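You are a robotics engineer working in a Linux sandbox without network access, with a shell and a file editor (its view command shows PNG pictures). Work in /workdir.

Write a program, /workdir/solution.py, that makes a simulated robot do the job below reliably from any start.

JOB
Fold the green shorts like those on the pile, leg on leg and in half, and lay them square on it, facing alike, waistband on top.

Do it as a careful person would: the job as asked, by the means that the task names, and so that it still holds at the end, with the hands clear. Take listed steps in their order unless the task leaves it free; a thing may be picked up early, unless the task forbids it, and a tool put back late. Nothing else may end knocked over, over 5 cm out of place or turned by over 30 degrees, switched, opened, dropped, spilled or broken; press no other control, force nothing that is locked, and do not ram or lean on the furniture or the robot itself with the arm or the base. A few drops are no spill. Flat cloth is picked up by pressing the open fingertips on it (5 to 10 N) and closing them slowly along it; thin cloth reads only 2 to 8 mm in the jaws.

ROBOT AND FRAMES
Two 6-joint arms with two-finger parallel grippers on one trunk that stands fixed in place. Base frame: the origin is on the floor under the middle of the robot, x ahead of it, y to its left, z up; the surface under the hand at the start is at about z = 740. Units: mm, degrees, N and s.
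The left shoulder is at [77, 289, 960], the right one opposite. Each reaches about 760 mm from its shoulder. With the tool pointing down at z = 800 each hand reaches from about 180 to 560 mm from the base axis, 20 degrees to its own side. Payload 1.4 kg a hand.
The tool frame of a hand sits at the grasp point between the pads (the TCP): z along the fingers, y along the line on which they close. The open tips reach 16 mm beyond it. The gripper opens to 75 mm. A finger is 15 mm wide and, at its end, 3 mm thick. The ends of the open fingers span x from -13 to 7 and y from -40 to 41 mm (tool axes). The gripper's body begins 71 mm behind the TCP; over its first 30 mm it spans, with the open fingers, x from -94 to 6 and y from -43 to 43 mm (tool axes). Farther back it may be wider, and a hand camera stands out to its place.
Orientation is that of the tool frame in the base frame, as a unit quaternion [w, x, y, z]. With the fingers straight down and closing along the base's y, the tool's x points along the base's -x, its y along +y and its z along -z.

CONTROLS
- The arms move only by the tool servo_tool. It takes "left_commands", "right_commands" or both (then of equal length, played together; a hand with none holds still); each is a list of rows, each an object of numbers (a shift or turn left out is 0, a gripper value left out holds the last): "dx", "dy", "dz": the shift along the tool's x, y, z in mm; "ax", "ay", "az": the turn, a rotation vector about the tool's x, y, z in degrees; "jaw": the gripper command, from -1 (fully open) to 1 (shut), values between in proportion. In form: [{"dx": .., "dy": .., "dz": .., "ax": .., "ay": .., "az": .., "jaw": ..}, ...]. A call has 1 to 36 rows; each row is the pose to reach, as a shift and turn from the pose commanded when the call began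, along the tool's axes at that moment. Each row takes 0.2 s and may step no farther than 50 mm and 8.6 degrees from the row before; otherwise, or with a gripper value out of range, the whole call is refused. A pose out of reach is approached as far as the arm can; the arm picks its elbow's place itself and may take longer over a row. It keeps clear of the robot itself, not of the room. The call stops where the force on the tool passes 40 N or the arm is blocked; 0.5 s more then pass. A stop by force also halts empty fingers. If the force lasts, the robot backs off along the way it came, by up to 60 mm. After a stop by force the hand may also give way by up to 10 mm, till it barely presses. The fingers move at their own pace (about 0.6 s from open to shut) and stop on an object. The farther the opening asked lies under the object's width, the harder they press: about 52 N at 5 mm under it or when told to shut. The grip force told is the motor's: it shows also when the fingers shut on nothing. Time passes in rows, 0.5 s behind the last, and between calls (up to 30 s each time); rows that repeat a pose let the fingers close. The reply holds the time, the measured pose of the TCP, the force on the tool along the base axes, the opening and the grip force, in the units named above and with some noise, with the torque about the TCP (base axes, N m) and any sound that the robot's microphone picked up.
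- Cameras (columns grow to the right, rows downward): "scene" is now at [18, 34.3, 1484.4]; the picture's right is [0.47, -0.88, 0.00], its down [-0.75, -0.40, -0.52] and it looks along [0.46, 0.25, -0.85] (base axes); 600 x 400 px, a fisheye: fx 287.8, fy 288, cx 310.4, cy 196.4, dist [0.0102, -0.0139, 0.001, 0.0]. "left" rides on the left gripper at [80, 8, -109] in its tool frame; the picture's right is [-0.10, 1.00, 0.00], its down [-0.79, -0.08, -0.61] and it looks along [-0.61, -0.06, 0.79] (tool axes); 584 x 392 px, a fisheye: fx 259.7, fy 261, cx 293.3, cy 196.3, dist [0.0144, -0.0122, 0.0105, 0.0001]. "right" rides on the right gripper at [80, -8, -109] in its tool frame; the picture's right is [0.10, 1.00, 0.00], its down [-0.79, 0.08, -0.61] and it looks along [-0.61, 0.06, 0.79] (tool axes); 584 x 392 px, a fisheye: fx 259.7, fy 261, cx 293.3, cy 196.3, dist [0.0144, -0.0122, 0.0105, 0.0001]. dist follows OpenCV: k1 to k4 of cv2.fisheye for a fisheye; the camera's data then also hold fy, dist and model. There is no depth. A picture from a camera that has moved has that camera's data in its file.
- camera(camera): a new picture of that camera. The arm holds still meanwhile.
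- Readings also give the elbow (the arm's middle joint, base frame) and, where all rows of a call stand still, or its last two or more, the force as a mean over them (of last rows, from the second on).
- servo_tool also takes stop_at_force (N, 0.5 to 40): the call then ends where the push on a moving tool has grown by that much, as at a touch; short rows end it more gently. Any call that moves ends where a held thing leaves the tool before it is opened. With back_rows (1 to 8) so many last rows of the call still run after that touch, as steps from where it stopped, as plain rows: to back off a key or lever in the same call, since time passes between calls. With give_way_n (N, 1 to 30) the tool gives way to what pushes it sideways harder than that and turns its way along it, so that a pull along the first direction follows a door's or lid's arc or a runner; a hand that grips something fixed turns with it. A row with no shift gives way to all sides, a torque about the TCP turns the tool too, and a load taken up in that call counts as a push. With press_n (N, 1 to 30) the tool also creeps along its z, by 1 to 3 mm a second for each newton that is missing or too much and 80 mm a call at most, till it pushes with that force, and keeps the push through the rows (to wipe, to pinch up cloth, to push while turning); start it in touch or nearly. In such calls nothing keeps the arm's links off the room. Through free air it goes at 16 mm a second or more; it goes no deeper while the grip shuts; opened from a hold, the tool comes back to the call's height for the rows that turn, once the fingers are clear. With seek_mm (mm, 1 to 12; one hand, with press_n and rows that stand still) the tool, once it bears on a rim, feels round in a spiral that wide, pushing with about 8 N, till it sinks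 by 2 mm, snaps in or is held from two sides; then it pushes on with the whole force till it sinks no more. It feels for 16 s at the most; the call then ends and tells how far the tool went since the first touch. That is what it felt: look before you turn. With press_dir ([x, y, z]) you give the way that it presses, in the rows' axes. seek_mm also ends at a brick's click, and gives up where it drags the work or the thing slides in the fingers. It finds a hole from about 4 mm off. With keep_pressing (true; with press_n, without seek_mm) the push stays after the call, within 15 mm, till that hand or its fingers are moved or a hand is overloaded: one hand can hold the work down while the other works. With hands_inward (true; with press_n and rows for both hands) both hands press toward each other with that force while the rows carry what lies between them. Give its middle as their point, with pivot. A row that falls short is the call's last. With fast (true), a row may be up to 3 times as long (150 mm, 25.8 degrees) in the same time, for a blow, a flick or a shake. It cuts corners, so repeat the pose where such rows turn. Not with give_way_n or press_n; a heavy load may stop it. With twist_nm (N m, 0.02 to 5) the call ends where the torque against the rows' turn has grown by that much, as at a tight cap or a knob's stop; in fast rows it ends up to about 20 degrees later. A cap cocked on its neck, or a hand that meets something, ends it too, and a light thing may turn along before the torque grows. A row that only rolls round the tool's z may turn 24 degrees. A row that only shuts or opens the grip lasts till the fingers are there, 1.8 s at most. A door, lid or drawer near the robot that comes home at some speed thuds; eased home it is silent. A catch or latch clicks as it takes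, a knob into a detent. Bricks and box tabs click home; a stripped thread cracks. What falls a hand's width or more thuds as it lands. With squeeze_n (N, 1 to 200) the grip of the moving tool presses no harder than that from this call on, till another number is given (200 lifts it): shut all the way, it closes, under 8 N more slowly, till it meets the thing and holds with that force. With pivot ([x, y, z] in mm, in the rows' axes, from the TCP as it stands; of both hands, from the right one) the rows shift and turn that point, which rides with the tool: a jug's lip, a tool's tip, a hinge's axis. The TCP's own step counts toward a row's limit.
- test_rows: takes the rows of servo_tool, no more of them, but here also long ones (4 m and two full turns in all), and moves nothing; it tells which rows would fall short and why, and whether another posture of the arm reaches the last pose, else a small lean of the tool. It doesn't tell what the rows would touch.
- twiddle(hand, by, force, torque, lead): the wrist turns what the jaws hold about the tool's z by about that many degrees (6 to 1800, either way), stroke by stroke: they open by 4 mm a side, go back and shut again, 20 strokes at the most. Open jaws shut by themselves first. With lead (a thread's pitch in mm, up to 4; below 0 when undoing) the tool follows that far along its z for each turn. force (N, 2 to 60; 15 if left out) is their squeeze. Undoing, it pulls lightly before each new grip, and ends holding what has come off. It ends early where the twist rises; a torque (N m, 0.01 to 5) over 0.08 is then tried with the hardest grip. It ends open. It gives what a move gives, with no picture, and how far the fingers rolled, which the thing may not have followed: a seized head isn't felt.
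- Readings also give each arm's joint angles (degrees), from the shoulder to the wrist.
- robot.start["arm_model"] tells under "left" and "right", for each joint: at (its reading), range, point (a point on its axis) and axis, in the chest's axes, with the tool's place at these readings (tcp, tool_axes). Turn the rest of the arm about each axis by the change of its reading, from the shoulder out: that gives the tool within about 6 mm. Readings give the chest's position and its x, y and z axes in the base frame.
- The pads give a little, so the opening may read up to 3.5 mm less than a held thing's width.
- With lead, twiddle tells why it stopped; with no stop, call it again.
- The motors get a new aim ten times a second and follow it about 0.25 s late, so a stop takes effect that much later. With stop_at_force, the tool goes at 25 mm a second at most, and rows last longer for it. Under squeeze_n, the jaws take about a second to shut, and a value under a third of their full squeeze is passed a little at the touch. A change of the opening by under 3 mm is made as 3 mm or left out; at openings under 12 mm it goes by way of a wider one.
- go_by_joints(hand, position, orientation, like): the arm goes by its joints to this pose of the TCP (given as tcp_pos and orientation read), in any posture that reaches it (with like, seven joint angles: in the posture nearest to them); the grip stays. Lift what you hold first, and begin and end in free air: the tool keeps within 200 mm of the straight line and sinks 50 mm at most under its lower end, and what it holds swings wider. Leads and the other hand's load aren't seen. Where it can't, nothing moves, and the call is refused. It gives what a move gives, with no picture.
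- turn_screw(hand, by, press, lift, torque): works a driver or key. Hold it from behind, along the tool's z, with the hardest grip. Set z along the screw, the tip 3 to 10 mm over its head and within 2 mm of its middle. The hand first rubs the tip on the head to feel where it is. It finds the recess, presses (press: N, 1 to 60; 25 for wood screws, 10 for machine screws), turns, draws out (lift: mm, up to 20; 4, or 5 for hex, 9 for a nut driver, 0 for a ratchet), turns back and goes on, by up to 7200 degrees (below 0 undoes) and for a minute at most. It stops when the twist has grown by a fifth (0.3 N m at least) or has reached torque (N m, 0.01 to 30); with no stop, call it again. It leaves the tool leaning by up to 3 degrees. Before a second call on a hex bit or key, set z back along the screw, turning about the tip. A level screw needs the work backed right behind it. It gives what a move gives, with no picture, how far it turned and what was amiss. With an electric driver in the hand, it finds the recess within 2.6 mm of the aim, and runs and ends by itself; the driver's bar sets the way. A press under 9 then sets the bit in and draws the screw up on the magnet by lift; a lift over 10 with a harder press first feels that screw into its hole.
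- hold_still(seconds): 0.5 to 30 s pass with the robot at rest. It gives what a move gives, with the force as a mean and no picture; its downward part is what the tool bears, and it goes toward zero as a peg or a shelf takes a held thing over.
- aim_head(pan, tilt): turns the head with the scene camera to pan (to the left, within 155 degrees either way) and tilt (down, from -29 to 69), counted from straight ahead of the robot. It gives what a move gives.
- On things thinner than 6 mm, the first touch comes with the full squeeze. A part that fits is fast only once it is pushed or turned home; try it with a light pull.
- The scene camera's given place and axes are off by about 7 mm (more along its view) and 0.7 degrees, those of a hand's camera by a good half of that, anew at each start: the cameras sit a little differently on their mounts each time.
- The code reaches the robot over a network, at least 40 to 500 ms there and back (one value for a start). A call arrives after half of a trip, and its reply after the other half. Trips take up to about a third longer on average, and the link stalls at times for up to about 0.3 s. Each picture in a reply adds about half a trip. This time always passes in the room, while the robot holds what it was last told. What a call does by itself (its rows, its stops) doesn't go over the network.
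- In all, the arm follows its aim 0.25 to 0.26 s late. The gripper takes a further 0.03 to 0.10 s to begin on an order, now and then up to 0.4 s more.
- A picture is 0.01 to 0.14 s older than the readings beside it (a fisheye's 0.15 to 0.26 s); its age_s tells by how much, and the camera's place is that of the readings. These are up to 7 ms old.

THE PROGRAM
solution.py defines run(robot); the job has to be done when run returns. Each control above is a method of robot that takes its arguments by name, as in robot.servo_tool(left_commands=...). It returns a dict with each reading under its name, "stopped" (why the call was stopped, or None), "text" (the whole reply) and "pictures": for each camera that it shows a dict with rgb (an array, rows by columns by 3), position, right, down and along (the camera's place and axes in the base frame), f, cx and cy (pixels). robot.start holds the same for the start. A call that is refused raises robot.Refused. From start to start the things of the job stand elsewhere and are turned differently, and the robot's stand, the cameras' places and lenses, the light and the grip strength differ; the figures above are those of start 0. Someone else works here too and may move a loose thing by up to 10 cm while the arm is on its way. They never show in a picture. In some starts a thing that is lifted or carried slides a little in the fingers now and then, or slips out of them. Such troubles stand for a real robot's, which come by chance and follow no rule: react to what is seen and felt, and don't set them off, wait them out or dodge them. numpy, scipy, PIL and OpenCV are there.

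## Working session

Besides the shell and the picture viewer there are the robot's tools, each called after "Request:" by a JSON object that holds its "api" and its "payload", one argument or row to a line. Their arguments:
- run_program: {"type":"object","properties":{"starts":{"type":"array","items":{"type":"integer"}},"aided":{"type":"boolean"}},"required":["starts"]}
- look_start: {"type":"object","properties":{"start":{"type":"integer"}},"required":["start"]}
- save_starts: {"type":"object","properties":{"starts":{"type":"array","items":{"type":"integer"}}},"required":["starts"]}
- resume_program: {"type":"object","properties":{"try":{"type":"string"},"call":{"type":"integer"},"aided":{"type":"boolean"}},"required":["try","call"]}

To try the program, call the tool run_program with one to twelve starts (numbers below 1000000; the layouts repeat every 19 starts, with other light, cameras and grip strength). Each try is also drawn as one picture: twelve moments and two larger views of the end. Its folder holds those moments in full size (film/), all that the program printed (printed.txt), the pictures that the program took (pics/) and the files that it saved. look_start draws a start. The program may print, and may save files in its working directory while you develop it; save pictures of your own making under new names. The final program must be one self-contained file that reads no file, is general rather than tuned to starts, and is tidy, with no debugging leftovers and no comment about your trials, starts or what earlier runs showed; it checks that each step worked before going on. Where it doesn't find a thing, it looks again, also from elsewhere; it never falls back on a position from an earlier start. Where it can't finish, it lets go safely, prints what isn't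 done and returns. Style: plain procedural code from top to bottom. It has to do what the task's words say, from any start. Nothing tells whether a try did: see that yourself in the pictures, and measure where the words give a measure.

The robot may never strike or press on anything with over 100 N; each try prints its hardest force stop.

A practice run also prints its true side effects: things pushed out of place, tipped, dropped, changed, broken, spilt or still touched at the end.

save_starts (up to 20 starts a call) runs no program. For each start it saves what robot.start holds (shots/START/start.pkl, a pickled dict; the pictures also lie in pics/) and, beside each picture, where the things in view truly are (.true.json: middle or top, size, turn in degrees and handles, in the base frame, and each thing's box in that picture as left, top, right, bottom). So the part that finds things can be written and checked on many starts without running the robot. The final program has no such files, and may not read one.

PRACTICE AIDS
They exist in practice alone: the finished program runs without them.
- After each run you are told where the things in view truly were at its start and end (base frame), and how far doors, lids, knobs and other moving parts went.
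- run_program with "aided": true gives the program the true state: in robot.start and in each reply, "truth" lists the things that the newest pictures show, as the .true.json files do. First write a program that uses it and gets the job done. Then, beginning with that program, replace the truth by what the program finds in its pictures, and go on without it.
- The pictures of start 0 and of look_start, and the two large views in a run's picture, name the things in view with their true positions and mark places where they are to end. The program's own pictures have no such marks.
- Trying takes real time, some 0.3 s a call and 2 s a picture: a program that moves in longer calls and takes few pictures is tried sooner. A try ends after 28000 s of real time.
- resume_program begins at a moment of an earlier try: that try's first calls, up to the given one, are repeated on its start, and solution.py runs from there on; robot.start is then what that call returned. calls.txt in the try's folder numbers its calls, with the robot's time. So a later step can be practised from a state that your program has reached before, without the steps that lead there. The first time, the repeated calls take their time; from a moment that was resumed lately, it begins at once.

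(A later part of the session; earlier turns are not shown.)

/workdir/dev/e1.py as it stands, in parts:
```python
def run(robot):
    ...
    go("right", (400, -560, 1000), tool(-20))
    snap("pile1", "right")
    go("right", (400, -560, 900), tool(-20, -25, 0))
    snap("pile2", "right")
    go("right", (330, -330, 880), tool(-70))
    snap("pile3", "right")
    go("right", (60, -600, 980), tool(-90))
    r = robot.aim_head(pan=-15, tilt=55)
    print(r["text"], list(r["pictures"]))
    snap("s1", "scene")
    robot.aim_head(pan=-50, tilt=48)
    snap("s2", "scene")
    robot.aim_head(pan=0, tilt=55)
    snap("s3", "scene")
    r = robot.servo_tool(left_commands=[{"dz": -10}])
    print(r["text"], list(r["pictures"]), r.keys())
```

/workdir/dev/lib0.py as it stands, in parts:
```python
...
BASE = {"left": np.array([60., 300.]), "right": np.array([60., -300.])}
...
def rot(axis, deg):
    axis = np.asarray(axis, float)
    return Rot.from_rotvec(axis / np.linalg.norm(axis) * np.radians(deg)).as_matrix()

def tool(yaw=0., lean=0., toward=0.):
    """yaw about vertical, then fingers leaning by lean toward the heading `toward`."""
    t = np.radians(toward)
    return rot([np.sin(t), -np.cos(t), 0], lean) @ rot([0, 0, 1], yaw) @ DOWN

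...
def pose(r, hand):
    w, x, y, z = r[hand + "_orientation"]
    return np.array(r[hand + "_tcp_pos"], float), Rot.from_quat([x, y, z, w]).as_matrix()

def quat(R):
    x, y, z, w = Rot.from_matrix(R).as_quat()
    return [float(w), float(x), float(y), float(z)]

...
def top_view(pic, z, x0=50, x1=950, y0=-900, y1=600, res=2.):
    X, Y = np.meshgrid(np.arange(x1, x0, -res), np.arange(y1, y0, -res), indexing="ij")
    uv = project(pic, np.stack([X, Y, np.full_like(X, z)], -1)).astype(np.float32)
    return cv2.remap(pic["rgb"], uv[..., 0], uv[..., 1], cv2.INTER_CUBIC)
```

View /workdir/runs/003_start0/film.png

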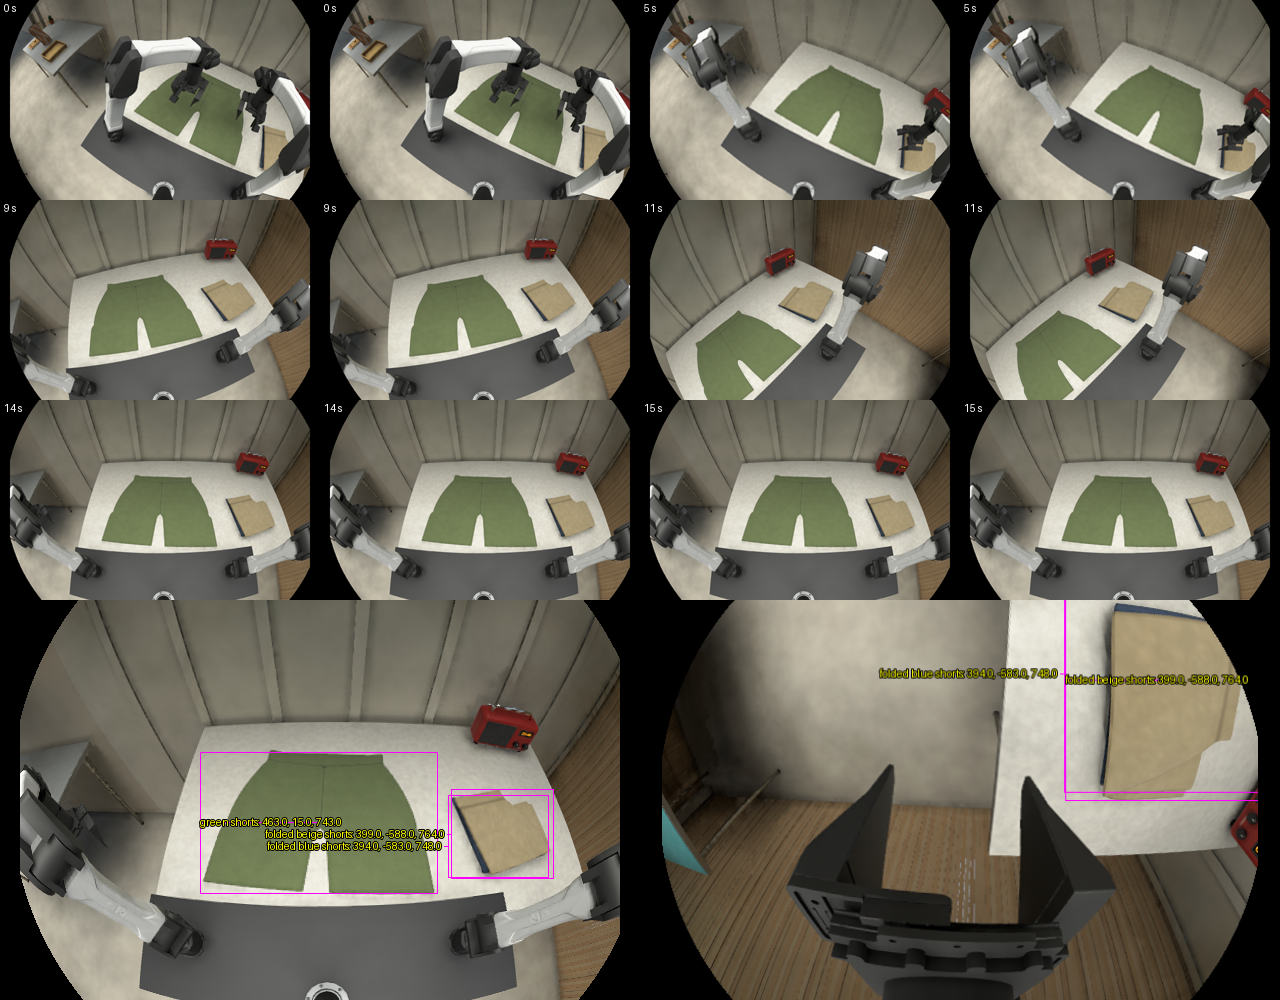

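```bash
cd /workdir && cat > dev/v1.py <<'E'
import sys; sys.path.insert(0,'dev')
from lib0 import *
log=pickle.load(open('runs/003_start0/log.pkl','rb'))
def grid(im,x1,y1,res):
    im=im.copy()
    for x in range(-200,1100,100):
        r=int((x1-x)/res); cv2.line(im,(0,r),(8,r),(255,0,0),1); cv2.putText(im,str(x),(10,r+4),0,0.35,(255,0,0),1)
    for y in range(-1000,1000,100):
        c=int((y1-y)/res); cv2.line(im,(c,0),(c,8),(255,0,0),1); cv2.putText(im,str(y),(c-12,20),0,0.35,(255,0,0),1)
    return im
a=grid(top_view(log['s1']['pictures']['scene'],742,0,1000,-950,650,1.25),1000,650,1.25)
cv2.imwrite('dev/a.png',a[...,::-1])
b=grid(top_view(log['s2']['pictures']['scene'],772,180,620,-820,-360,.7),620,-360,.7)
c=grid(top_view(log['pile3']['pictures']['right'],772,180,620,-820,-360,.7),620,-360,.7)
cv2.imwrite('dev/b.png',np.hstack([b,c])[...,::-1])
cv2.imwrite('dev/c.png',cv2.resize(log['pile3']['pictures']['right']['rgb'],None,fx=2,fy=2,interpolation=cv2.INTER_CUBIC)[...,::-1])
for k in ['s1','s2','s3']: print({a:b for a,b in log[k]['pictures']['scene'].items() if a!='rgb'})
print(log['s3']['truth'])
E
python3 dev/v1.py
```

```text
{'position': array([  28.2,  -19.8, 1488.9]), 'right': array([-0.258 , -0.9662,  0.    ]), 'down': array([-0.7917,  0.2114, -0.5732]), 'along': array([ 0.5538, -0.1479, -0.8194]), 'f': 287.8, 'cx': 310.4, 'cy': 196.4, 'fy': 288.0, 'dist': array([ 0.0102, -0.0139,  0.001 ,  0.    ]), 'model': 'fisheye', 'age_s': 0.237}
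{'position': array([   8.2,  -64.6, 1498.9]), 'right': array([-0.7658, -0.6431,  0.    ]), 'down': array([-0.4775,  0.5686, -0.6699]), 'along': array([ 0.4308, -0.513 , -0.7425]), 'f': 287.8, 'cx': 310.4, 'cy': 196.4, 'fy': 288.0, 'dist': array([ 0.0102, -0.0139,  0.001 ,  0.    ]), 'model': 'fisheye', 'age_s': 0.244}
{'position': array([ 3.0700e+01, -1.0000e-01,  1.4888e+03]), 'right': array([-0.0011, -1.    ,  0.    ]), 'down': array([-0.8201,  0.0009, -0.5722]), 'along': array([ 5.722e-01, -7.000e-04, -8.201e-01]), 'f': 287.8, 'cx': 310.4, 'cy': 196.4, 'fy': 288.0, 'dist': array([ 0.0102, -0.0139,  0.001 ,  0.    ]), 'model': 'fisheye', 'age_s': 0.254}
[{'name': 'green shorts', 'centre': [463.0, 15.0, 743.0], 'corners': [[209.0, -289.0, 746.0], [694.0, -196.0, 747.0], [714.0, 197.0, 751.0], [242.0, 344.0, 746.0]], 'top_z': 758.0, 'own_corners': [[242.0, 344.0, 746.0], [209.0, -289.0, 746.0], [694.0, -196.0, 747.0], [714.0, 197.0, 751.0]], 'lies_open': 1.0, 'neck': [705.0, 2.0, 742.0]}, {'name': 'folded beige shorts', 'centre': [399.0, -588.0, 764.0], 'size': [317.0, 278.0, 16.0], 'yaw': -78.0, 'tilt': 0, 'foot_top_z': [756.0, 772.0]}, {'name': 'folded blue shorts', 'centre': [394.0, -583.0, 748.0], 'size': [317.0, 278.0, 16.0], 'yaw': -81.0, 'tilt': 0, 'foot_top_z': [737.0, 758.0]}]
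```

View /workdir/dev/a.png

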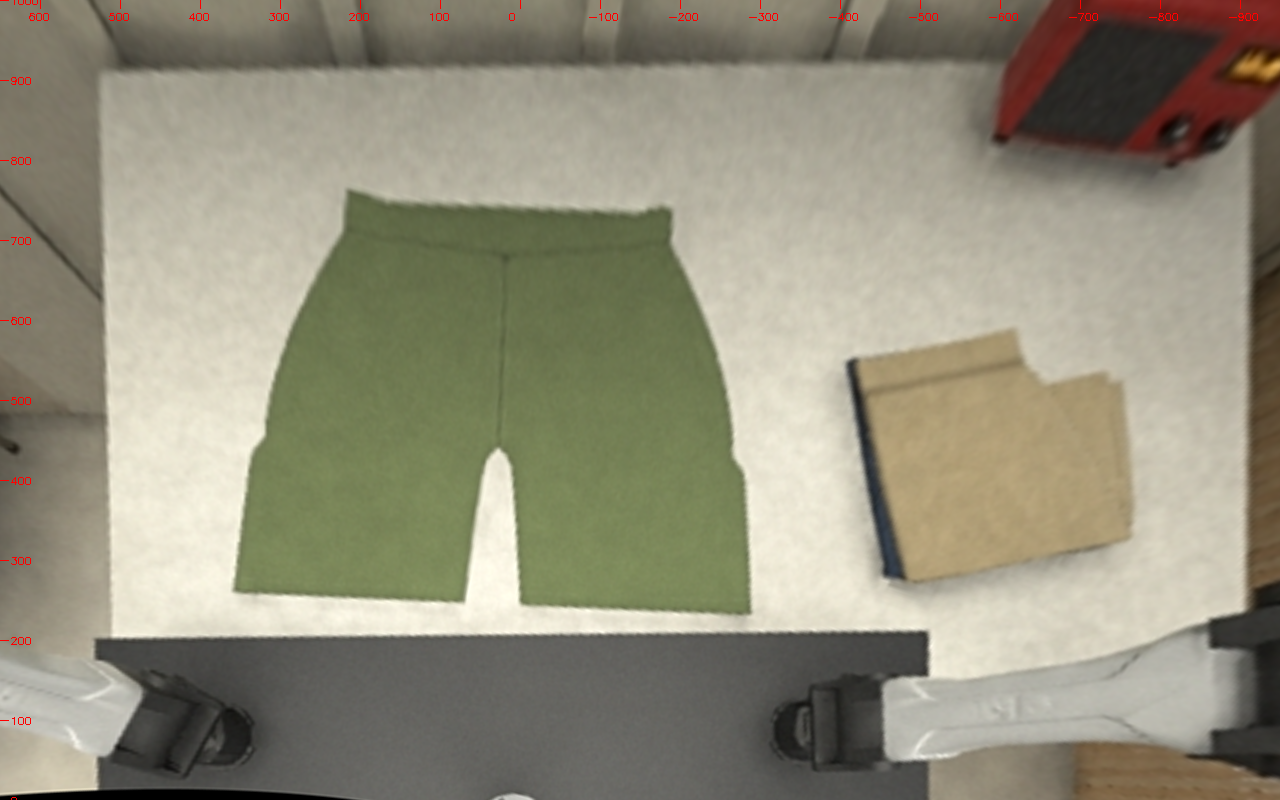

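View /workdir/dev/b.png

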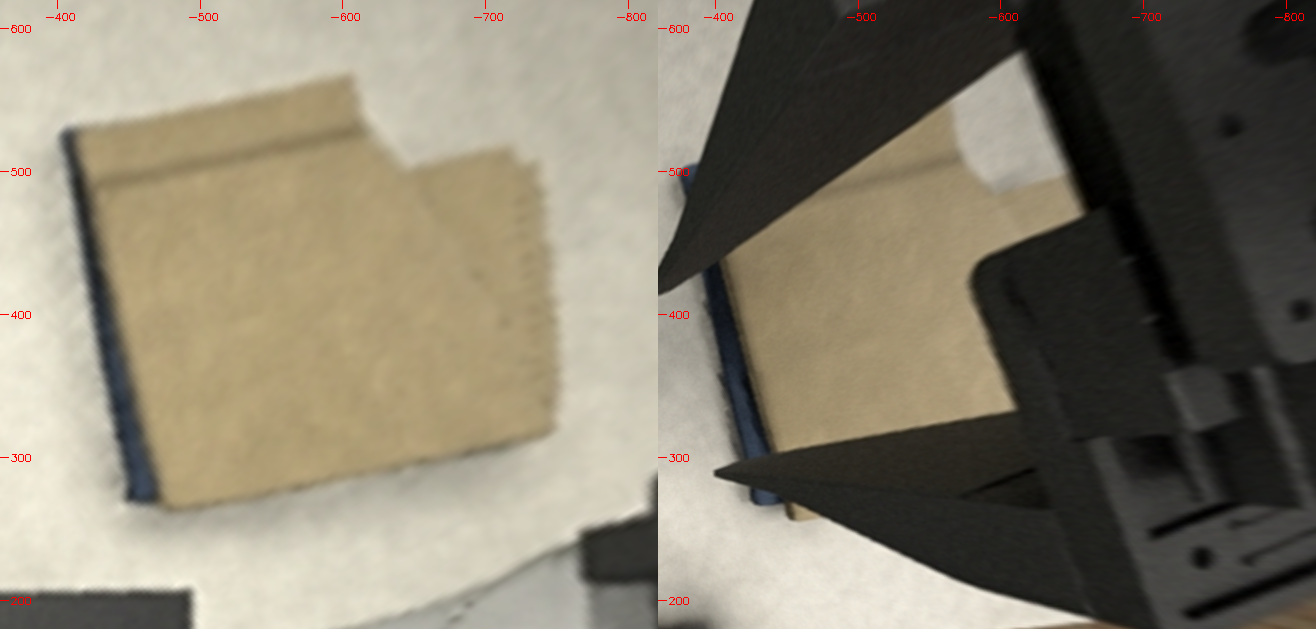

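View /workdir/dev/c.png

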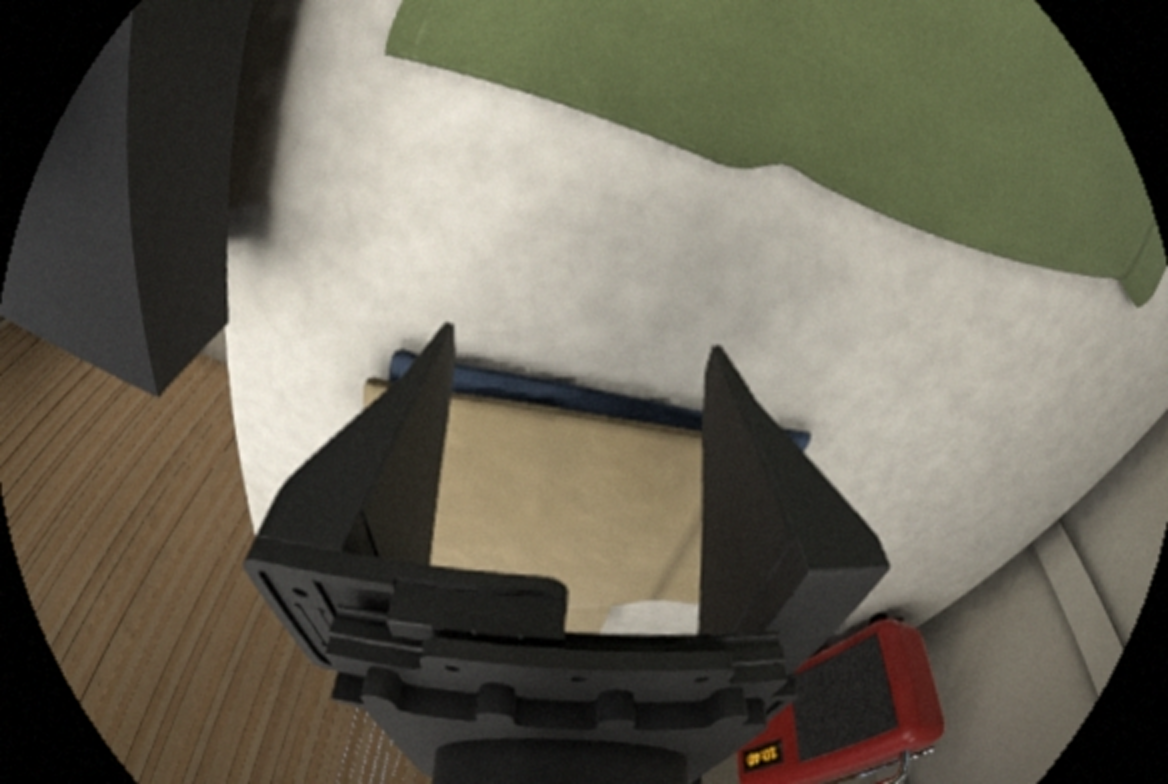

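```bash
cd /workdir && cat > dev/kin.py <<'E'
import sys; sys.path.insert(0,'dev')
from lib0 import *
def fk(m,q):
    R=np.eye(3); t=np.zeros(3); pts=[]
    for i in range(7):
        a=np.array(m['axis'][i]); p=np.array(m['point'][i])
        pts.append(R@p+t+[0,0,960])
        if np.linalg.norm(a)<.5: continue
        Ri=rot(a,q[i]-m['at'][i]); t=t+R@(p-Ri@p); R=R@Ri
    return R@np.array(m['tcp'])+t+[0,0,960], R@np.array(m['tool_axes']).T, np.array(pts)
if __name__=='__main__':
    np.set_printoptions(precision=2,suppress=True)
    for s in (0,1,5):
      M=pickle.load(open(f'shots/{s}/start.pkl','rb'))['arm_model']
      for h in M:
        p,R,pts=fk(M[h],[0,0,0,90,90,90,0]); print(h,p,R.round(3).tolist(),pts.round(1).tolist())
    for h in M:
      for q in ([10,0,0,90,90,90,0],[0,10,0,90,90,90,0],[0,0,0,100,90,90,0],[0,0,0,90,80,90,0],[0,0,0,90,90,100,0],[0,0,0,90,90,90,10]):
        p,R,pts=fk(M[h],q); print(h,q,p,R.round(2).tolist())
E
python3 dev/kin.py
```

```text
left [ 280.96  300.02 1043.72] [[-1.0, -0.0, -0.0], [-0.0, 1.0, -0.0], [0.0, -0.0, -1.0]] [[60.0, 300.0, 919.1], [80.0, 300.0, 960.0], [80.0, 300.0, 960.0], [80.0, 299.9, 1224.0], [325.0, 300.0, 1284.0], [364.5, 300.0, 1210.0], [325.0, 300.0, 1174.7]]
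right [ 280.95 -299.96 1043.66] [[-1.0, -0.0, -0.0], [-0.0, 1.0, -0.0], [0.0, 0.0, -1.0]] [[60.0, -300.0, 919.1], [80.0, -300.0, 960.0], [80.0, -300.0, 960.0], [80.0, -300.0, 1224.0], [325.0, -300.0, 1284.0], [364.5, -300.0, 1210.0], [325.0, -300.0, 1174.7]]
left [ 281.    299.95 1043.7 ] [[-1.0, -0.0, -0.0], [-0.0, 1.0, -0.0], [0.0, -0.0, -1.0]] [[60.0, 300.0, 919.1], [80.0, 300.0, 960.0], [80.0, 300.0, 960.0], [80.0, 300.0, 1224.0], [325.0, 300.0, 1284.0], [364.5, 300.0, 1210.0], [325.0, 299.9, 1174.7]]
right [ 280.97 -299.97 1043.74] [[-1.0, 0.0, -0.0], [0.0, 1.0, -0.0], [0.0, -0.0, -1.0]] [[60.0, -300.0, 919.1], [80.0, -300.0, 960.0], [80.0, -300.0, 960.0], [80.0, -300.0, 1224.0], [325.0, -300.0, 1283.9], [364.5, -300.0, 1210.0], [325.0, -300.0, 1174.7]]
left [ 281.02  300.03 1043.76] [[-1.0, 0.0, 0.0], [0.0, 1.0, -0.0], [-0.0, -0.0, -1.0]] [[60.0, 300.0, 919.1], [79.9, 300.0, 960.0], [79.9, 300.0, 960.0], [80.0, 300.0, 1224.0], [325.0, 299.9, 1284.0], [364.5, 300.0, 1210.0], [325.0, 300.0, 1174.7]]
right [ 281.   -299.98 1043.66] [[-1.0, -0.0, -0.0], [-0.0, 1.0, -0.0], [0.0, -0.0, -1.0]] [[60.0, -300.0, 919.1], [80.0, -300.0, 960.0], [80.0, -300.0, 960.0], [80.0, -299.9, 1224.0], [325.0, -300.0, 1283.9], [364.5, -300.0, 1210.0], [325.0, -300.0, 1174.6]]
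left [10, 0, 0, 90, 90, 90, 0] [ 277.67  261.65 1043.76] [[-0.98, 0.17, 0.0], [0.17, 0.98, -0.0], [-0.0, -0.0, -1.0]]
left [0, 10, 0, 90, 90, 90, 0] [ 292.51  300.03 1007.57] [[-0.98, 0.0, -0.17], [0.0, 1.0, -0.0], [0.17, -0.0, -0.98]]
left [0, 0, 0, 100, 90, 90, 0] [ 246.66  300.03 1011.58] [[-0.98, 0.0, -0.17], [0.0, 1.0, -0.0], [0.17, -0.0, -0.98]]
left [0, 0, 0, 90, 80, 90, 0] [ 323.41  300.03 1039.78] [[-0.98, 0.0, 0.17], [0.0, 1.0, -0.0], [-0.17, 0.0, -0.98]]
left [0, 0, 0, 90, 90, 100, 0] [ 281.02  328.9  1046.29] [[-1.0, 0.0, 0.0], [0.0, 0.98, 0.17], [-0.0, 0.17, -0.98]]
left [0, 0, 0, 90, 90, 90, 10] [ 281.68  292.39 1043.76] [[-0.98, -0.17, 0.0], [-0.17, 0.98, -0.0], [-0.0, -0.0, -1.0]]
right [10, 0, 0, 90, 90, 90, 0] [ 277.63 -261.6  1043.66] [[-0.98, -0.17, -0.0], [-0.17, 0.98, -0.0], [0.0, -0.0, -1.0]]
right [0, 10, 0, 90, 90, 90, 0] [ 292.47 -299.98 1007.49] [[-0.98, -0.0, -0.17], [-0.0, 1.0, -0.0], [0.17, -0.0, -0.98]]
right [0, 0, 0, 100, 90, 90, 0] [ 246.63 -299.98 1011.5 ] [[-0.98, -0.0, -0.17], [-0.0, 1.0, -0.0], [0.17, -0.0, -0.98]]
right [0, 0, 0, 90, 80, 90, 0] [ 323.39 -299.97 1039.67] [[-0.98, -0.0, 0.17], [-0.0, 1.0, 0.0], [-0.17, 0.0, -0.98]]
right [0, 0, 0, 90, 90, 100, 0] [ 281.   -328.86 1046.18] [[-1.0, -0.0, -0.0], [-0.0, 0.98, -0.17], [0.0, -0.17, -0.98]]
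right [0, 0, 0, 90, 90, 90, 10] [ 281.67 -292.33 1043.66] [[-0.98, 0.17, -0.0], [0.17, 0.98, -0.0], [0.0, -0.0, -1.0]]
```

```bash
cd /workdir && cat > dev/lib1.py <<'E'

UP = np.array([0., 0., 1.])
LIMITS = np.array([[-148, 173], [-88, 118], [16, 175], [-88, 88], [2, 178], [-118, 118]], float)

def ik(hand, p, R):
    W = np.asarray(p, float) - 166.3 * R[:, 2] - 44 * R[:, 0]
    az = np.arctan2(W[1] - BASE[hand][1], W[0] - BASE[hand][0])
    u, v = np.array([np.cos(az), np.sin(az), 0]), np.array([-np.sin(az), np.cos(az), 0])
    z = R[:, 2]
    lean = np.arctan2(z @ u, -z[2])
    d = np.sin(lean) * u - np.cos(lean) * UP
    J = W - 74 * d
    rho, h = (J[:2] - BASE[hand]) @ u[:2] - 20, J[2] - 960
    L = np.hypot(rho, h)
    if L > 516 or L < 40:
        return None
    q2 = 90 - np.degrees(np.arctan2(h, rho) + np.arccos(np.clip((264**2 + L**2 - 252.24**2) / (2 * 264 * L), -1, 1)))
    q3 = 193.76 - np.degrees(np.arccos(np.clip((264**2 + 252.24**2 - L**2) / (2 * 264 * 252.24), -1, 1)))
    q4 = 180 - np.degrees(lean) - q2 - q3
    q5 = 90 + np.degrees(np.arcsin(np.clip(z @ v, -1, 1)))
    x0 = np.cross(v, d)
    q6 = -np.degrees(np.arctan2(R[:, 0] @ np.cross(z, x0), R[:, 0] @ x0))
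    return np.array([np.degrees(az) * (-1 if hand == "left" else 1), q2, q3, q4, q5, q6])

def margin(hand, p, R):
    q = ik(hand, p, R)
    return -99 if q is None else float(np.minimum(q - LIMITS[:, 0], LIMITS[:, 1] - q).min())

S = {}
LOG = {}

def note(r):
    S["r"] = r
    return r

def brief(r, hand):
    p, R = pose(r, hand)
    return f"{hand} p={p.round(1)} z={R[:,2].round(2)} F={r[hand+'_force']} w={r[hand+'_width']} g={r[hand+'_grip_force']} stop={r['stopped']} t={r['clock']}"

def snap(name, *cams):
    for cam in cams:
        r = note(S["robot"].camera(camera=cam))
        LOG[name + "_" + cam] = r
        for t in r.get("truth", []):
            if t["name"].startswith("green") and cam == cams[0]:
                print("  TRUTH", name, {k: v for k, v in t.items() if k != "name"})
    pickle.dump(LOG, open("log.pkl", "wb"))
    return r

def move(step=30., turn=7., jaw=None, rows_min=1, **k):
    """k: left=[(p, R), ...], right=[...], other options of servo_tool."""
    ways = {h: k.pop(h) for h in ("left", "right") if h in k}
    ways = {h: [pose(S["r"], h)] + [(np.asarray(p, float), R) for p, R in w] for h, w in ways.items()}
    dense = {h: [] for h in ways}
    for i in range(len(next(iter(ways.values()))) - 1):
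        n = rows_min
        for w in ways.values():
            n = max(n, int(np.ceil(np.linalg.norm(w[i + 1][0] - w[i][0]) / step)),
                    int(np.ceil(np.degrees(Rot.from_matrix(w[i][1].T @ w[i + 1][1]).magnitude()) / turn)))
        for h, w in ways.items():
            rv = Rot.from_matrix(w[i][1].T @ w[i + 1][1]).as_rotvec()
            dense[h] += [(w[i][0] + (w[i + 1][0] - w[i][0]) * f, w[i][1] @ Rot.from_rotvec(rv * f).as_matrix()) for f in np.arange(1, n + 1) / n]
    for h in dense:
        m = [margin(h, *x) for x in dense[h]]
        if min(m) < 0:
            print("  !! out of reach", h, np.round(m))
    N = len(next(iter(dense.values())))
    origin = {h: ways[h][0] for h in ways}
    for a in range(0, N, 36):
        cmds = {}
        for h in ways:
            p0, R0 = origin[h]
            rows = []
            for p, R in dense[h][a:a + 36]:
                d = R0.T @ (p - p0); rv = Rot.from_matrix(R0.T @ R).as_rotvec(degrees=True)
                row = dict(zip(("dx", "dy", "dz", "ax", "ay", "az"), map(float, [*d, *rv])))
                if jaw is not None:
                    row["jaw"] = float(jaw)
                rows.append(row)
            cmds[h + "_commands"] = rows
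            origin[h] = dense[h][a:a + 36][-1]
        t = time.time()
        r = note(S["robot"].servo_tool(**cmds, **k))
        for h in ways:
            print("move", brief(r, h), "err", (pose(r, h)[0] - origin[h][0]).round(1), f"real {time.time()-t:.1f}")
        if r["stopped"]:
            break
    return r

def go(hand, p, R, **k):
    r = note(S["robot"].go_by_joints(hand=hand, position=[float(v) for v in p], orientation=quat(R), **k))
    print("go", brief(r, hand))
    return r

def jaw_of(width):
    return float(np.clip(1 - 2 * width / 75, -1, 1))

def rows(hands, rws, **k):
    t = time.time()
    r = note(S["robot"].servo_tool(**{h + "_commands": rws for h in hands}, **k))
    for h in hands:
        print("rows", brief(r, h), f"real {time.time()-t:.1f}")
    return r

def pinch(hands, width=75, press=7, n=10):
    rows(hands, [{"jaw": jaw_of(width)}] * 6, press_n=press)
    return rows(hands, [{"jaw": float(j)} for j in np.linspace(jaw_of(width), 1, n)] + [{"jaw": 1.}] * 2, press_n=press)

def begin(robot):
    S["robot"] = robot
    note(robot.start)
    np.set_printoptions(suppress=True, precision=1)

def park():
    move(left=[((330, 300, 960), tool(0)), ((200, 560, 980), tool(60))], right=[((340, -350, 960), tool(-10)), ((200, -560, 980), tool(-60))], step=48, turn=8)
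E
cat > dev/e2.py <<'E'

def run(robot):
    begin(robot)
    robot.aim_head(pan=0, tilt=58)
    # left hand pinches near the middle of the left side edge; right hand watches
    P = np.array([440, 255, 775.])
    move(left=[(P + [0, 0, 60], tool(0)), (P, tool(0))], right=[((330, -200, 900), tool(90)), ((400, -150, 860), tool(90) )], step=45)
    snap("above", "scene", "left")
    pinch(["left"])
    snap("pinched", "scene", "left", "right")
    move(left=[(P + [0, -20, 100], tool(0))])
    snap("up100", "scene", "left", "right")
    move(left=[(P + [0, -120, 200], tool(0))], right=[((300, -400, 950), tool(0))])
    snap("up200", "scene", "left")
E
cat > dev/t.py <<'E'
import sys; sys.path.insert(0,'dev')
exec(open('dev/lib0.py').read()); exec(open('dev/lib1.py').read())
from kin import fk
M=pickle.load(open('shots/0/start.pkl','rb'))['arm_model']
for h in M:
  for q in ([20,30,0,70,40,110,50],[-30,60,0,60,-20,60,-100]):
    p,R,_=fk(M[h],q); print(q, ik(h,p,R).round(1))
E
python3 dev/t.py; cat dev/lib0.py dev/lib1.py dev/e2.py > solution.py
```

```text
[20, 30, 0, 70, 40, 110, 50] [ 20.  30.  70.  40. 110.  50.]
[-30, 60, 0, 60, -20, 60, -100] [ -30.   60.   60.  -20.   60. -100.]
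[20, 30, 0, 70, 40, 110, 50] [ 20.  30.  70.  40.  70. -50.]
[-30, 60, 0, 60, -20, 60, -100] [-30.  60.  60. -20. 120. 100.]
```

Request:
{"api": "run_program", "payload": {
  "starts": [0],
  "aided": true
}}

```text
start 0: the program crashed; ended at 18 s after 9 calls; force stops 0; side effects: porch shorts is still touched; picture: runs/004_start0/film.png
truly, at the start (base frame, mm): green shorts middle [463.0, 15.0, 743.0], its own corners (two of the hem, then the upper outer ends) [[242.0, 344.0, 746.0], [209.0, -289.0, 746.0], [694.0, -196.0, 747.0], [714.0, 197.0, 751.0]], the middle of its top edge [705.0, 2.0, 742.0], 100% lying open; folded beige shorts middle [399.0, -588.0, 764.0], turned -78.0 degrees; folded blue shorts middle [394.0, -583.0, 748.0], turned -81.0 degrees
truly, at the end (base frame, mm): green shorts middle [463.0, 15.0, 742.0], its own corners (two of the hem, then the upper outer ends) [[244.0, 345.0, 743.0], [209.0, -290.0, 744.0], [694.0, -196.0, 745.0], [714.0, 198.0, 750.0]], the middle of its top edge [705.0, 2.0, 742.0], 100% lying open; folded beige shorts middle [399.0, -588.0, 764.0], turned -78.0 degrees
move left p=[444.7 253.  783.5] z=[ 0. -0. -1.] F=[-0.4, 0.3, 1.6] w=74.9 g=0.1 stop=None t=5.5 err [ 4.7 -2.   8.5] real 4.0
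move right p=[ 395.6 -150.9  865.3] z=[-0.  0. -1.] F=[-3.3, -0.8, -0.2] w=74.9 g=0.1 stop=None t=5.5 err [-4.4 -0.9  5.3] real 4.0
  TRUTH above {'centre': [463.0, 15.0, 743.0], 'corners': [[209.0, -289.0, 746.0], [694.0, -196.0, 747.0], [714.0, 197.0, 751.0], [242.0, 344.0, 746.0]], 'top_z': 758.0, 'own_corners': [[242.0, 344.0, 746.0], [209.0, -289.0, 746.0], [694.0, -196.0, 747.0], [714.0, 197.0, 751.0]], 'lies_open': 1.0, 'neck': [705.0, 2.0, 742.0]}
rows left p=[444.3 252.8 764.5] z=[ 0. -0. -1.] F=[-1.5, 0.9, 1.7] w=74.9 g=0.0 stop=None t=8.3 real 3.4
rows left p=[445.1 253.2 756.2] z=[ 0. -0. -1.] F=[-2.5, -0.3, 8.6] w=0.0 g=15.9 stop=None t=16.7 real 41.2
  TRUTH pinched {'centre': [463.0, 15.0, 742.0], 'corners': [[209.0, -290.0, 744.0], [694.0, -196.0, 745.0], [714.0, 198.0, 750.0], [244.0, 345.0, 743.0]], 'top_z': 757.0, 'own_corners': [[244.0, 345.0, 743.0], [209.0, -290.0, 744.0], [694.0, -196.0, 745.0], [714.0, 198.0, 750.0]], 'lies_open': 1.0, 'neck': [705.0, 2.0, 742.0]}
Traceback (most recent call last):
  File "solution.py", line 181, in run
    move(left=[(P + [0, -20, 100], tool(0))])
    ~~~~^^^^^^^^^^^^^^^^^^^^^^^^^^^^^^^^^^^^^
  File "solution.py", line 108, in move
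    ways = {h: [pose(S["r"], h)] + [(np.asarray(p, float), R) for p, R in w] for h, w in ways.items()}
                ~~~~^^^^^^^^^^^
  File "solution.py", line 22, in pose
    w, x, y, z = r[hand + "_orientation"]
                 ~^^^^^^^^^^^^^^^^^^^^^^^
KeyError: 'left_orientation'
```

```bash
cd /workdir && cat runs/004_start0/calls.txt; cat > dev/show.py <<'E'
import sys,glob,pickle,os,numpy as np,cv2
# usage: show.py RUN [cols] [scale] [filter]
run=sorted(glob.glob(f'runs/{int(sys.argv[1]):03d}_*'))[0]
cols=int(sys.argv[2]) if len(sys.argv)>2 else 3
sc=float(sys.argv[3]) if len(sys.argv)>3 else 1
flt=sys.argv[4].split(',') if len(sys.argv)>4 else ['']
log=pickle.load(open(run+'/log.pkl','rb'))
ims=[]
for k,r in log.items():
    if not any(f in k for f in flt): continue
    for c,p in r['pictures'].items():
        im=cv2.resize(p['rgb'][...,::-1],(int(600*sc),int(400*sc)),interpolation=cv2.INTER_AREA if sc<1 else cv2.INTER_CUBIC)
        cv2.putText(im,k,(5,18),0,0.55,(0,255,255),2); ims.append(im)
while len(ims)%cols: ims.append(np.zeros_like(ims[0]))
cv2.imwrite('dev/a.png',np.vstack([np.hstack(ims[i:i+cols]) for i in range(0,len(ims),cols)]))
E
python3 dev/show.py 4
```

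```text
1 1.5 s aim_head
2 5.5 s servo_tool
3 5.8 s camera
4 6.2 s camera
5 8.3 s servo_tool
6 16.7 s servo_tool
7 16.9 s camera
8 17.4 s camera
9 17.8 s camera
```

View /workdir/dev/a.png

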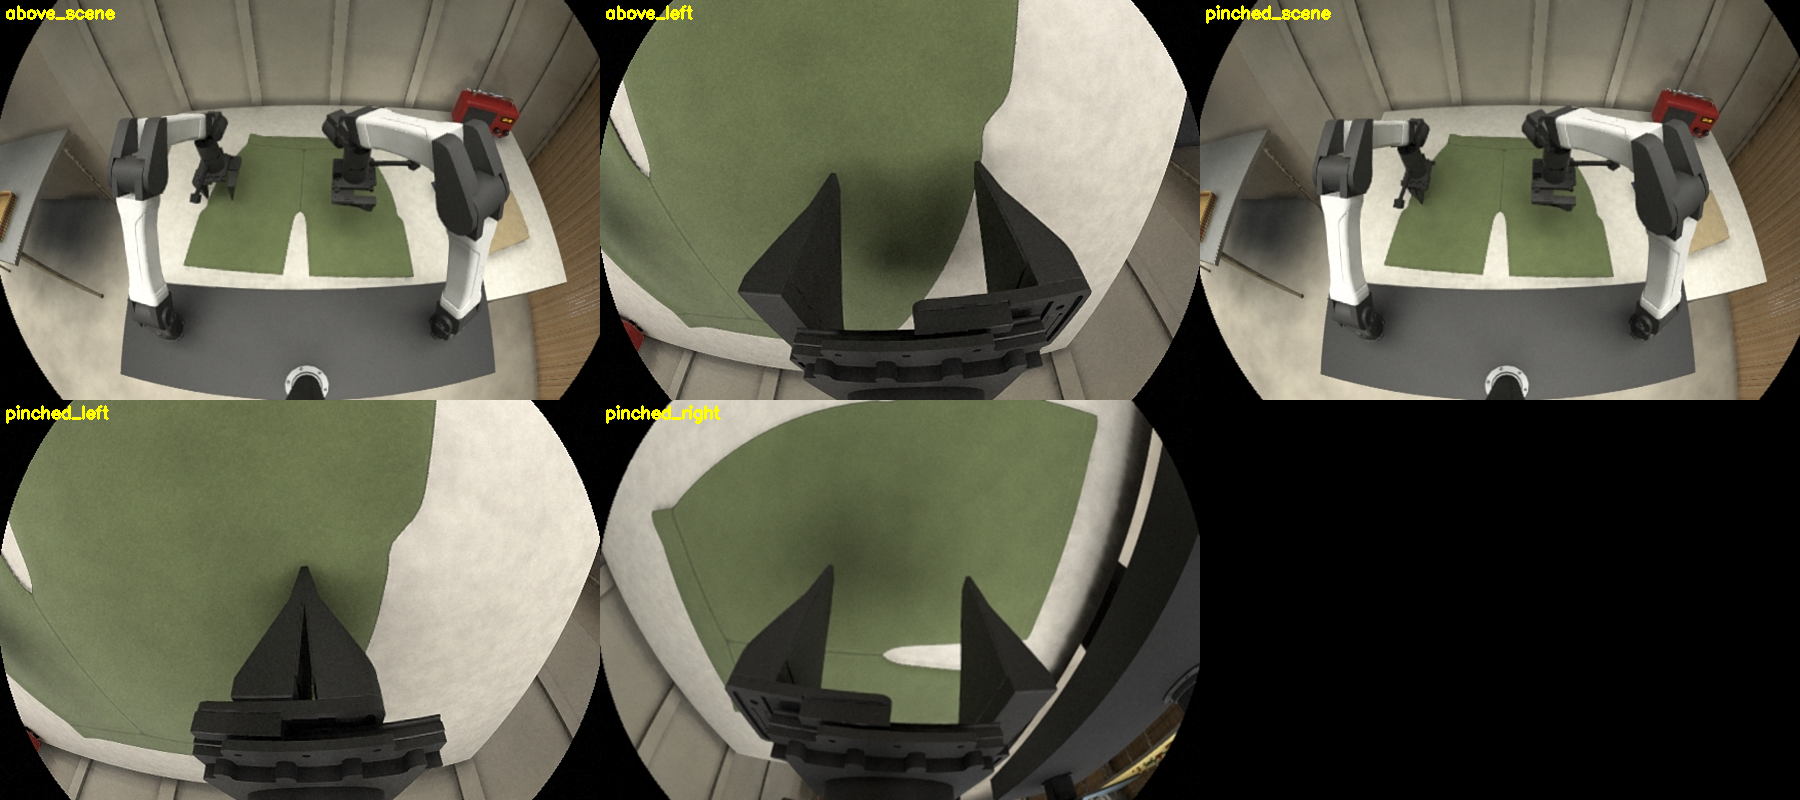

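```bash
cd /workdir && python3 - <<'E'
s=open('dev/lib1.py').read()
s=s.replace('r = note(S["robot"].camera(camera=cam))','r = S["robot"].camera(camera=cam)')
s=s.replace('''    rows(hands, [{"jaw": jaw_of(width)}] * 6, press_n=press)
''','''    for _ in range(3):
        z0 = [pose(S["r"], h)[0][2] for h in hands]
        rows(hands, [{"jaw": jaw_of(width)}] * 6, press_n=press)
        if max(a - pose(S["r"], h)[0][2] for a, h in zip(z0, hands)) < 4:
            break
''')
open('dev/lib1.py','w').write(s)
E
cat > dev/e2.py <<'E'

def run(robot):
    begin(robot)
    P = np.array([440, 255, 775.])
    move(left=[(P + [0, 0, -15], tool(0))], right=[((400, -100, 830), tool(90, 30, 90))], step=45)
    pinch(["left"])
    snap("pinched", "scene", "left", "right")
    move(left=[(P + [0, -20, 80], tool(0))])
    snap("up100", "scene", "left", "right")
    move(left=[(P + [0, -120, 180], tool(0))], right=[((380, -200, 900), tool(90, 30, 90))])
    snap("up200", "scene", "left", "right")
E
cat dev/lib0.py dev/lib1.py dev/e2.py > solution.py
```

```text
(no output)
```

Request:
{"api": "resume_program", "payload": {
  "try": "004_start0",
  "call": 2,
  "aided": true
}}

```text
start 0: the program ran to its end; ended at 25 s after 14 calls; force stops 0; side effects: porch shorts is still touched; picture: runs/005_start0/film.png
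truly, at the start (base frame, mm): green shorts middle [463.0, 15.0, 743.0], its own corners (two of the hem, then the upper outer ends) [[242.0, 344.0, 746.0], [209.0, -289.0, 746.0], [694.0, -196.0, 747.0], [714.0, 197.0, 751.0]], the middle of its top edge [705.0, 2.0, 742.0], 100% lying open; folded beige shorts middle [399.0, -588.0, 764.0], turned -78.0 degrees; folded blue shorts middle [394.0, -583.0, 748.0], turned -81.0 degrees
truly, at the end (base frame, mm): green shorts middle [472.0, 12.0, 783.0], its own corners (two of the hem, then the upper outer ends) [[483.0, 195.0, 788.0], [212.0, -265.0, 744.0], [688.0, -168.0, 745.0], [571.0, 169.0, 743.0]], the middle of its top edge [696.0, 31.0, 742.0], 69% lying open; folded blue shorts middle [394.0, -583.0, 748.0], turned -81.0 degrees; folded beige shorts middle [399.0, -588.0, 764.0], turned -78.0 degrees
move left p=[438.8 254.1 758.9] z=[ 0. -0. -1.] F=[-0.1, -1.6, 0.6] w=74.9 g=0.2 stop=None t=7.2 err [-1.2 -0.9 -1.1] real 3.7
move right p=[405.6 -99.9 820.8] z=[ 0.   0.5 -0.9] F=[1.3, 0.5, 0.8] w=74.9 g=0.1 stop=None t=7.2 err [ 5.6  0.1 -9.2] real 3.7
rows left p=[438.9 254.2 756.4] z=[ 0. -0. -1.] F=[-0.7, -0.3, 6.1] w=74.9 g=0.1 stop=None t=9.2 real 9.1
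rows left p=[440.  253.7 756.3] z=[ 0. -0. -1.] F=[-1.3, 0.8, 8.0] w=3.4 g=52.3 stop=None t=16.8 real 50.1
  TRUTH pinched {'centre': [463.0, 38.0, 743.0], 'corners': [[212.0, -265.0, 744.0], [685.0, -174.0, 745.0], [712.0, 220.0, 749.0], [281.0, 370.0, 742.0]], 'top_z': 771.0, 'own_corners': [[281.0, 370.0, 742.0], [212.0, -265.0, 744.0], [685.0, -174.0, 745.0], [712.0, 220.0, 749.0]], 'lies_open': 0.96, 'neck': [701.0, 24.0, 742.0]}
move left p=[434.2 236.8 823.8] z=[-0.  0. -1.] F=[0.0, 0.5, -1.1] w=3.4 g=51.5 stop=None t=19.7 err [ -5.8   1.8 -31.2] real 11.0
  TRUTH up100 {'centre': [462.0, 37.0, 749.0], 'corners': [[212.0, -265.0, 744.0], [688.0, -171.0, 745.0], [703.0, 224.0, 752.0], [310.0, 366.0, 742.0]], 'top_z': 836.0, 'own_corners': [[310.0, 366.0, 742.0], [212.0, -265.0, 744.0], [688.0, -171.0, 745.0], [703.0, 224.0, 752.0]], 'lies_open': 0.94, 'neck': [699.0, 28.0, 742.0]}
move left p=[447.2 130.1 960.1] z=[ 0.1 -0.  -1. ] F=[3.1, -0.3, -0.3] w=3.4 g=52.0 stop=None t=23.1 err [ 7.2 -4.9  5.1] real 13.4
move right p=[ 376.8 -201.1  893.1] z=[-0.   0.5 -0.9] F=[-0.5, -0.2, -0.4] w=74.9 g=0.1 stop=None t=23.1 err [-3.2 -1.1 -6.9] real 13.4
  TRUTH up200 {'centre': [472.0, 12.0, 783.0], 'corners': [[212.0, -265.0, 744.0], [688.0, -168.0, 745.0], [673.0, 99.0, 742.0], [312.0, 200.0, 755.0]], 'top_z': 971.0, 'own_corners': [[479.0, 197.0, 788.0], [212.0, -265.0, 744.0], [688.0, -168.0, 745.0], [571.0, 169.0, 743.0]], 'lies_open': 0.69, 'neck': [696.0, 31.0, 742.0]}
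```

```bash
cd /workdir; python3 dev/show.py 5
```

```text
(no output)
```

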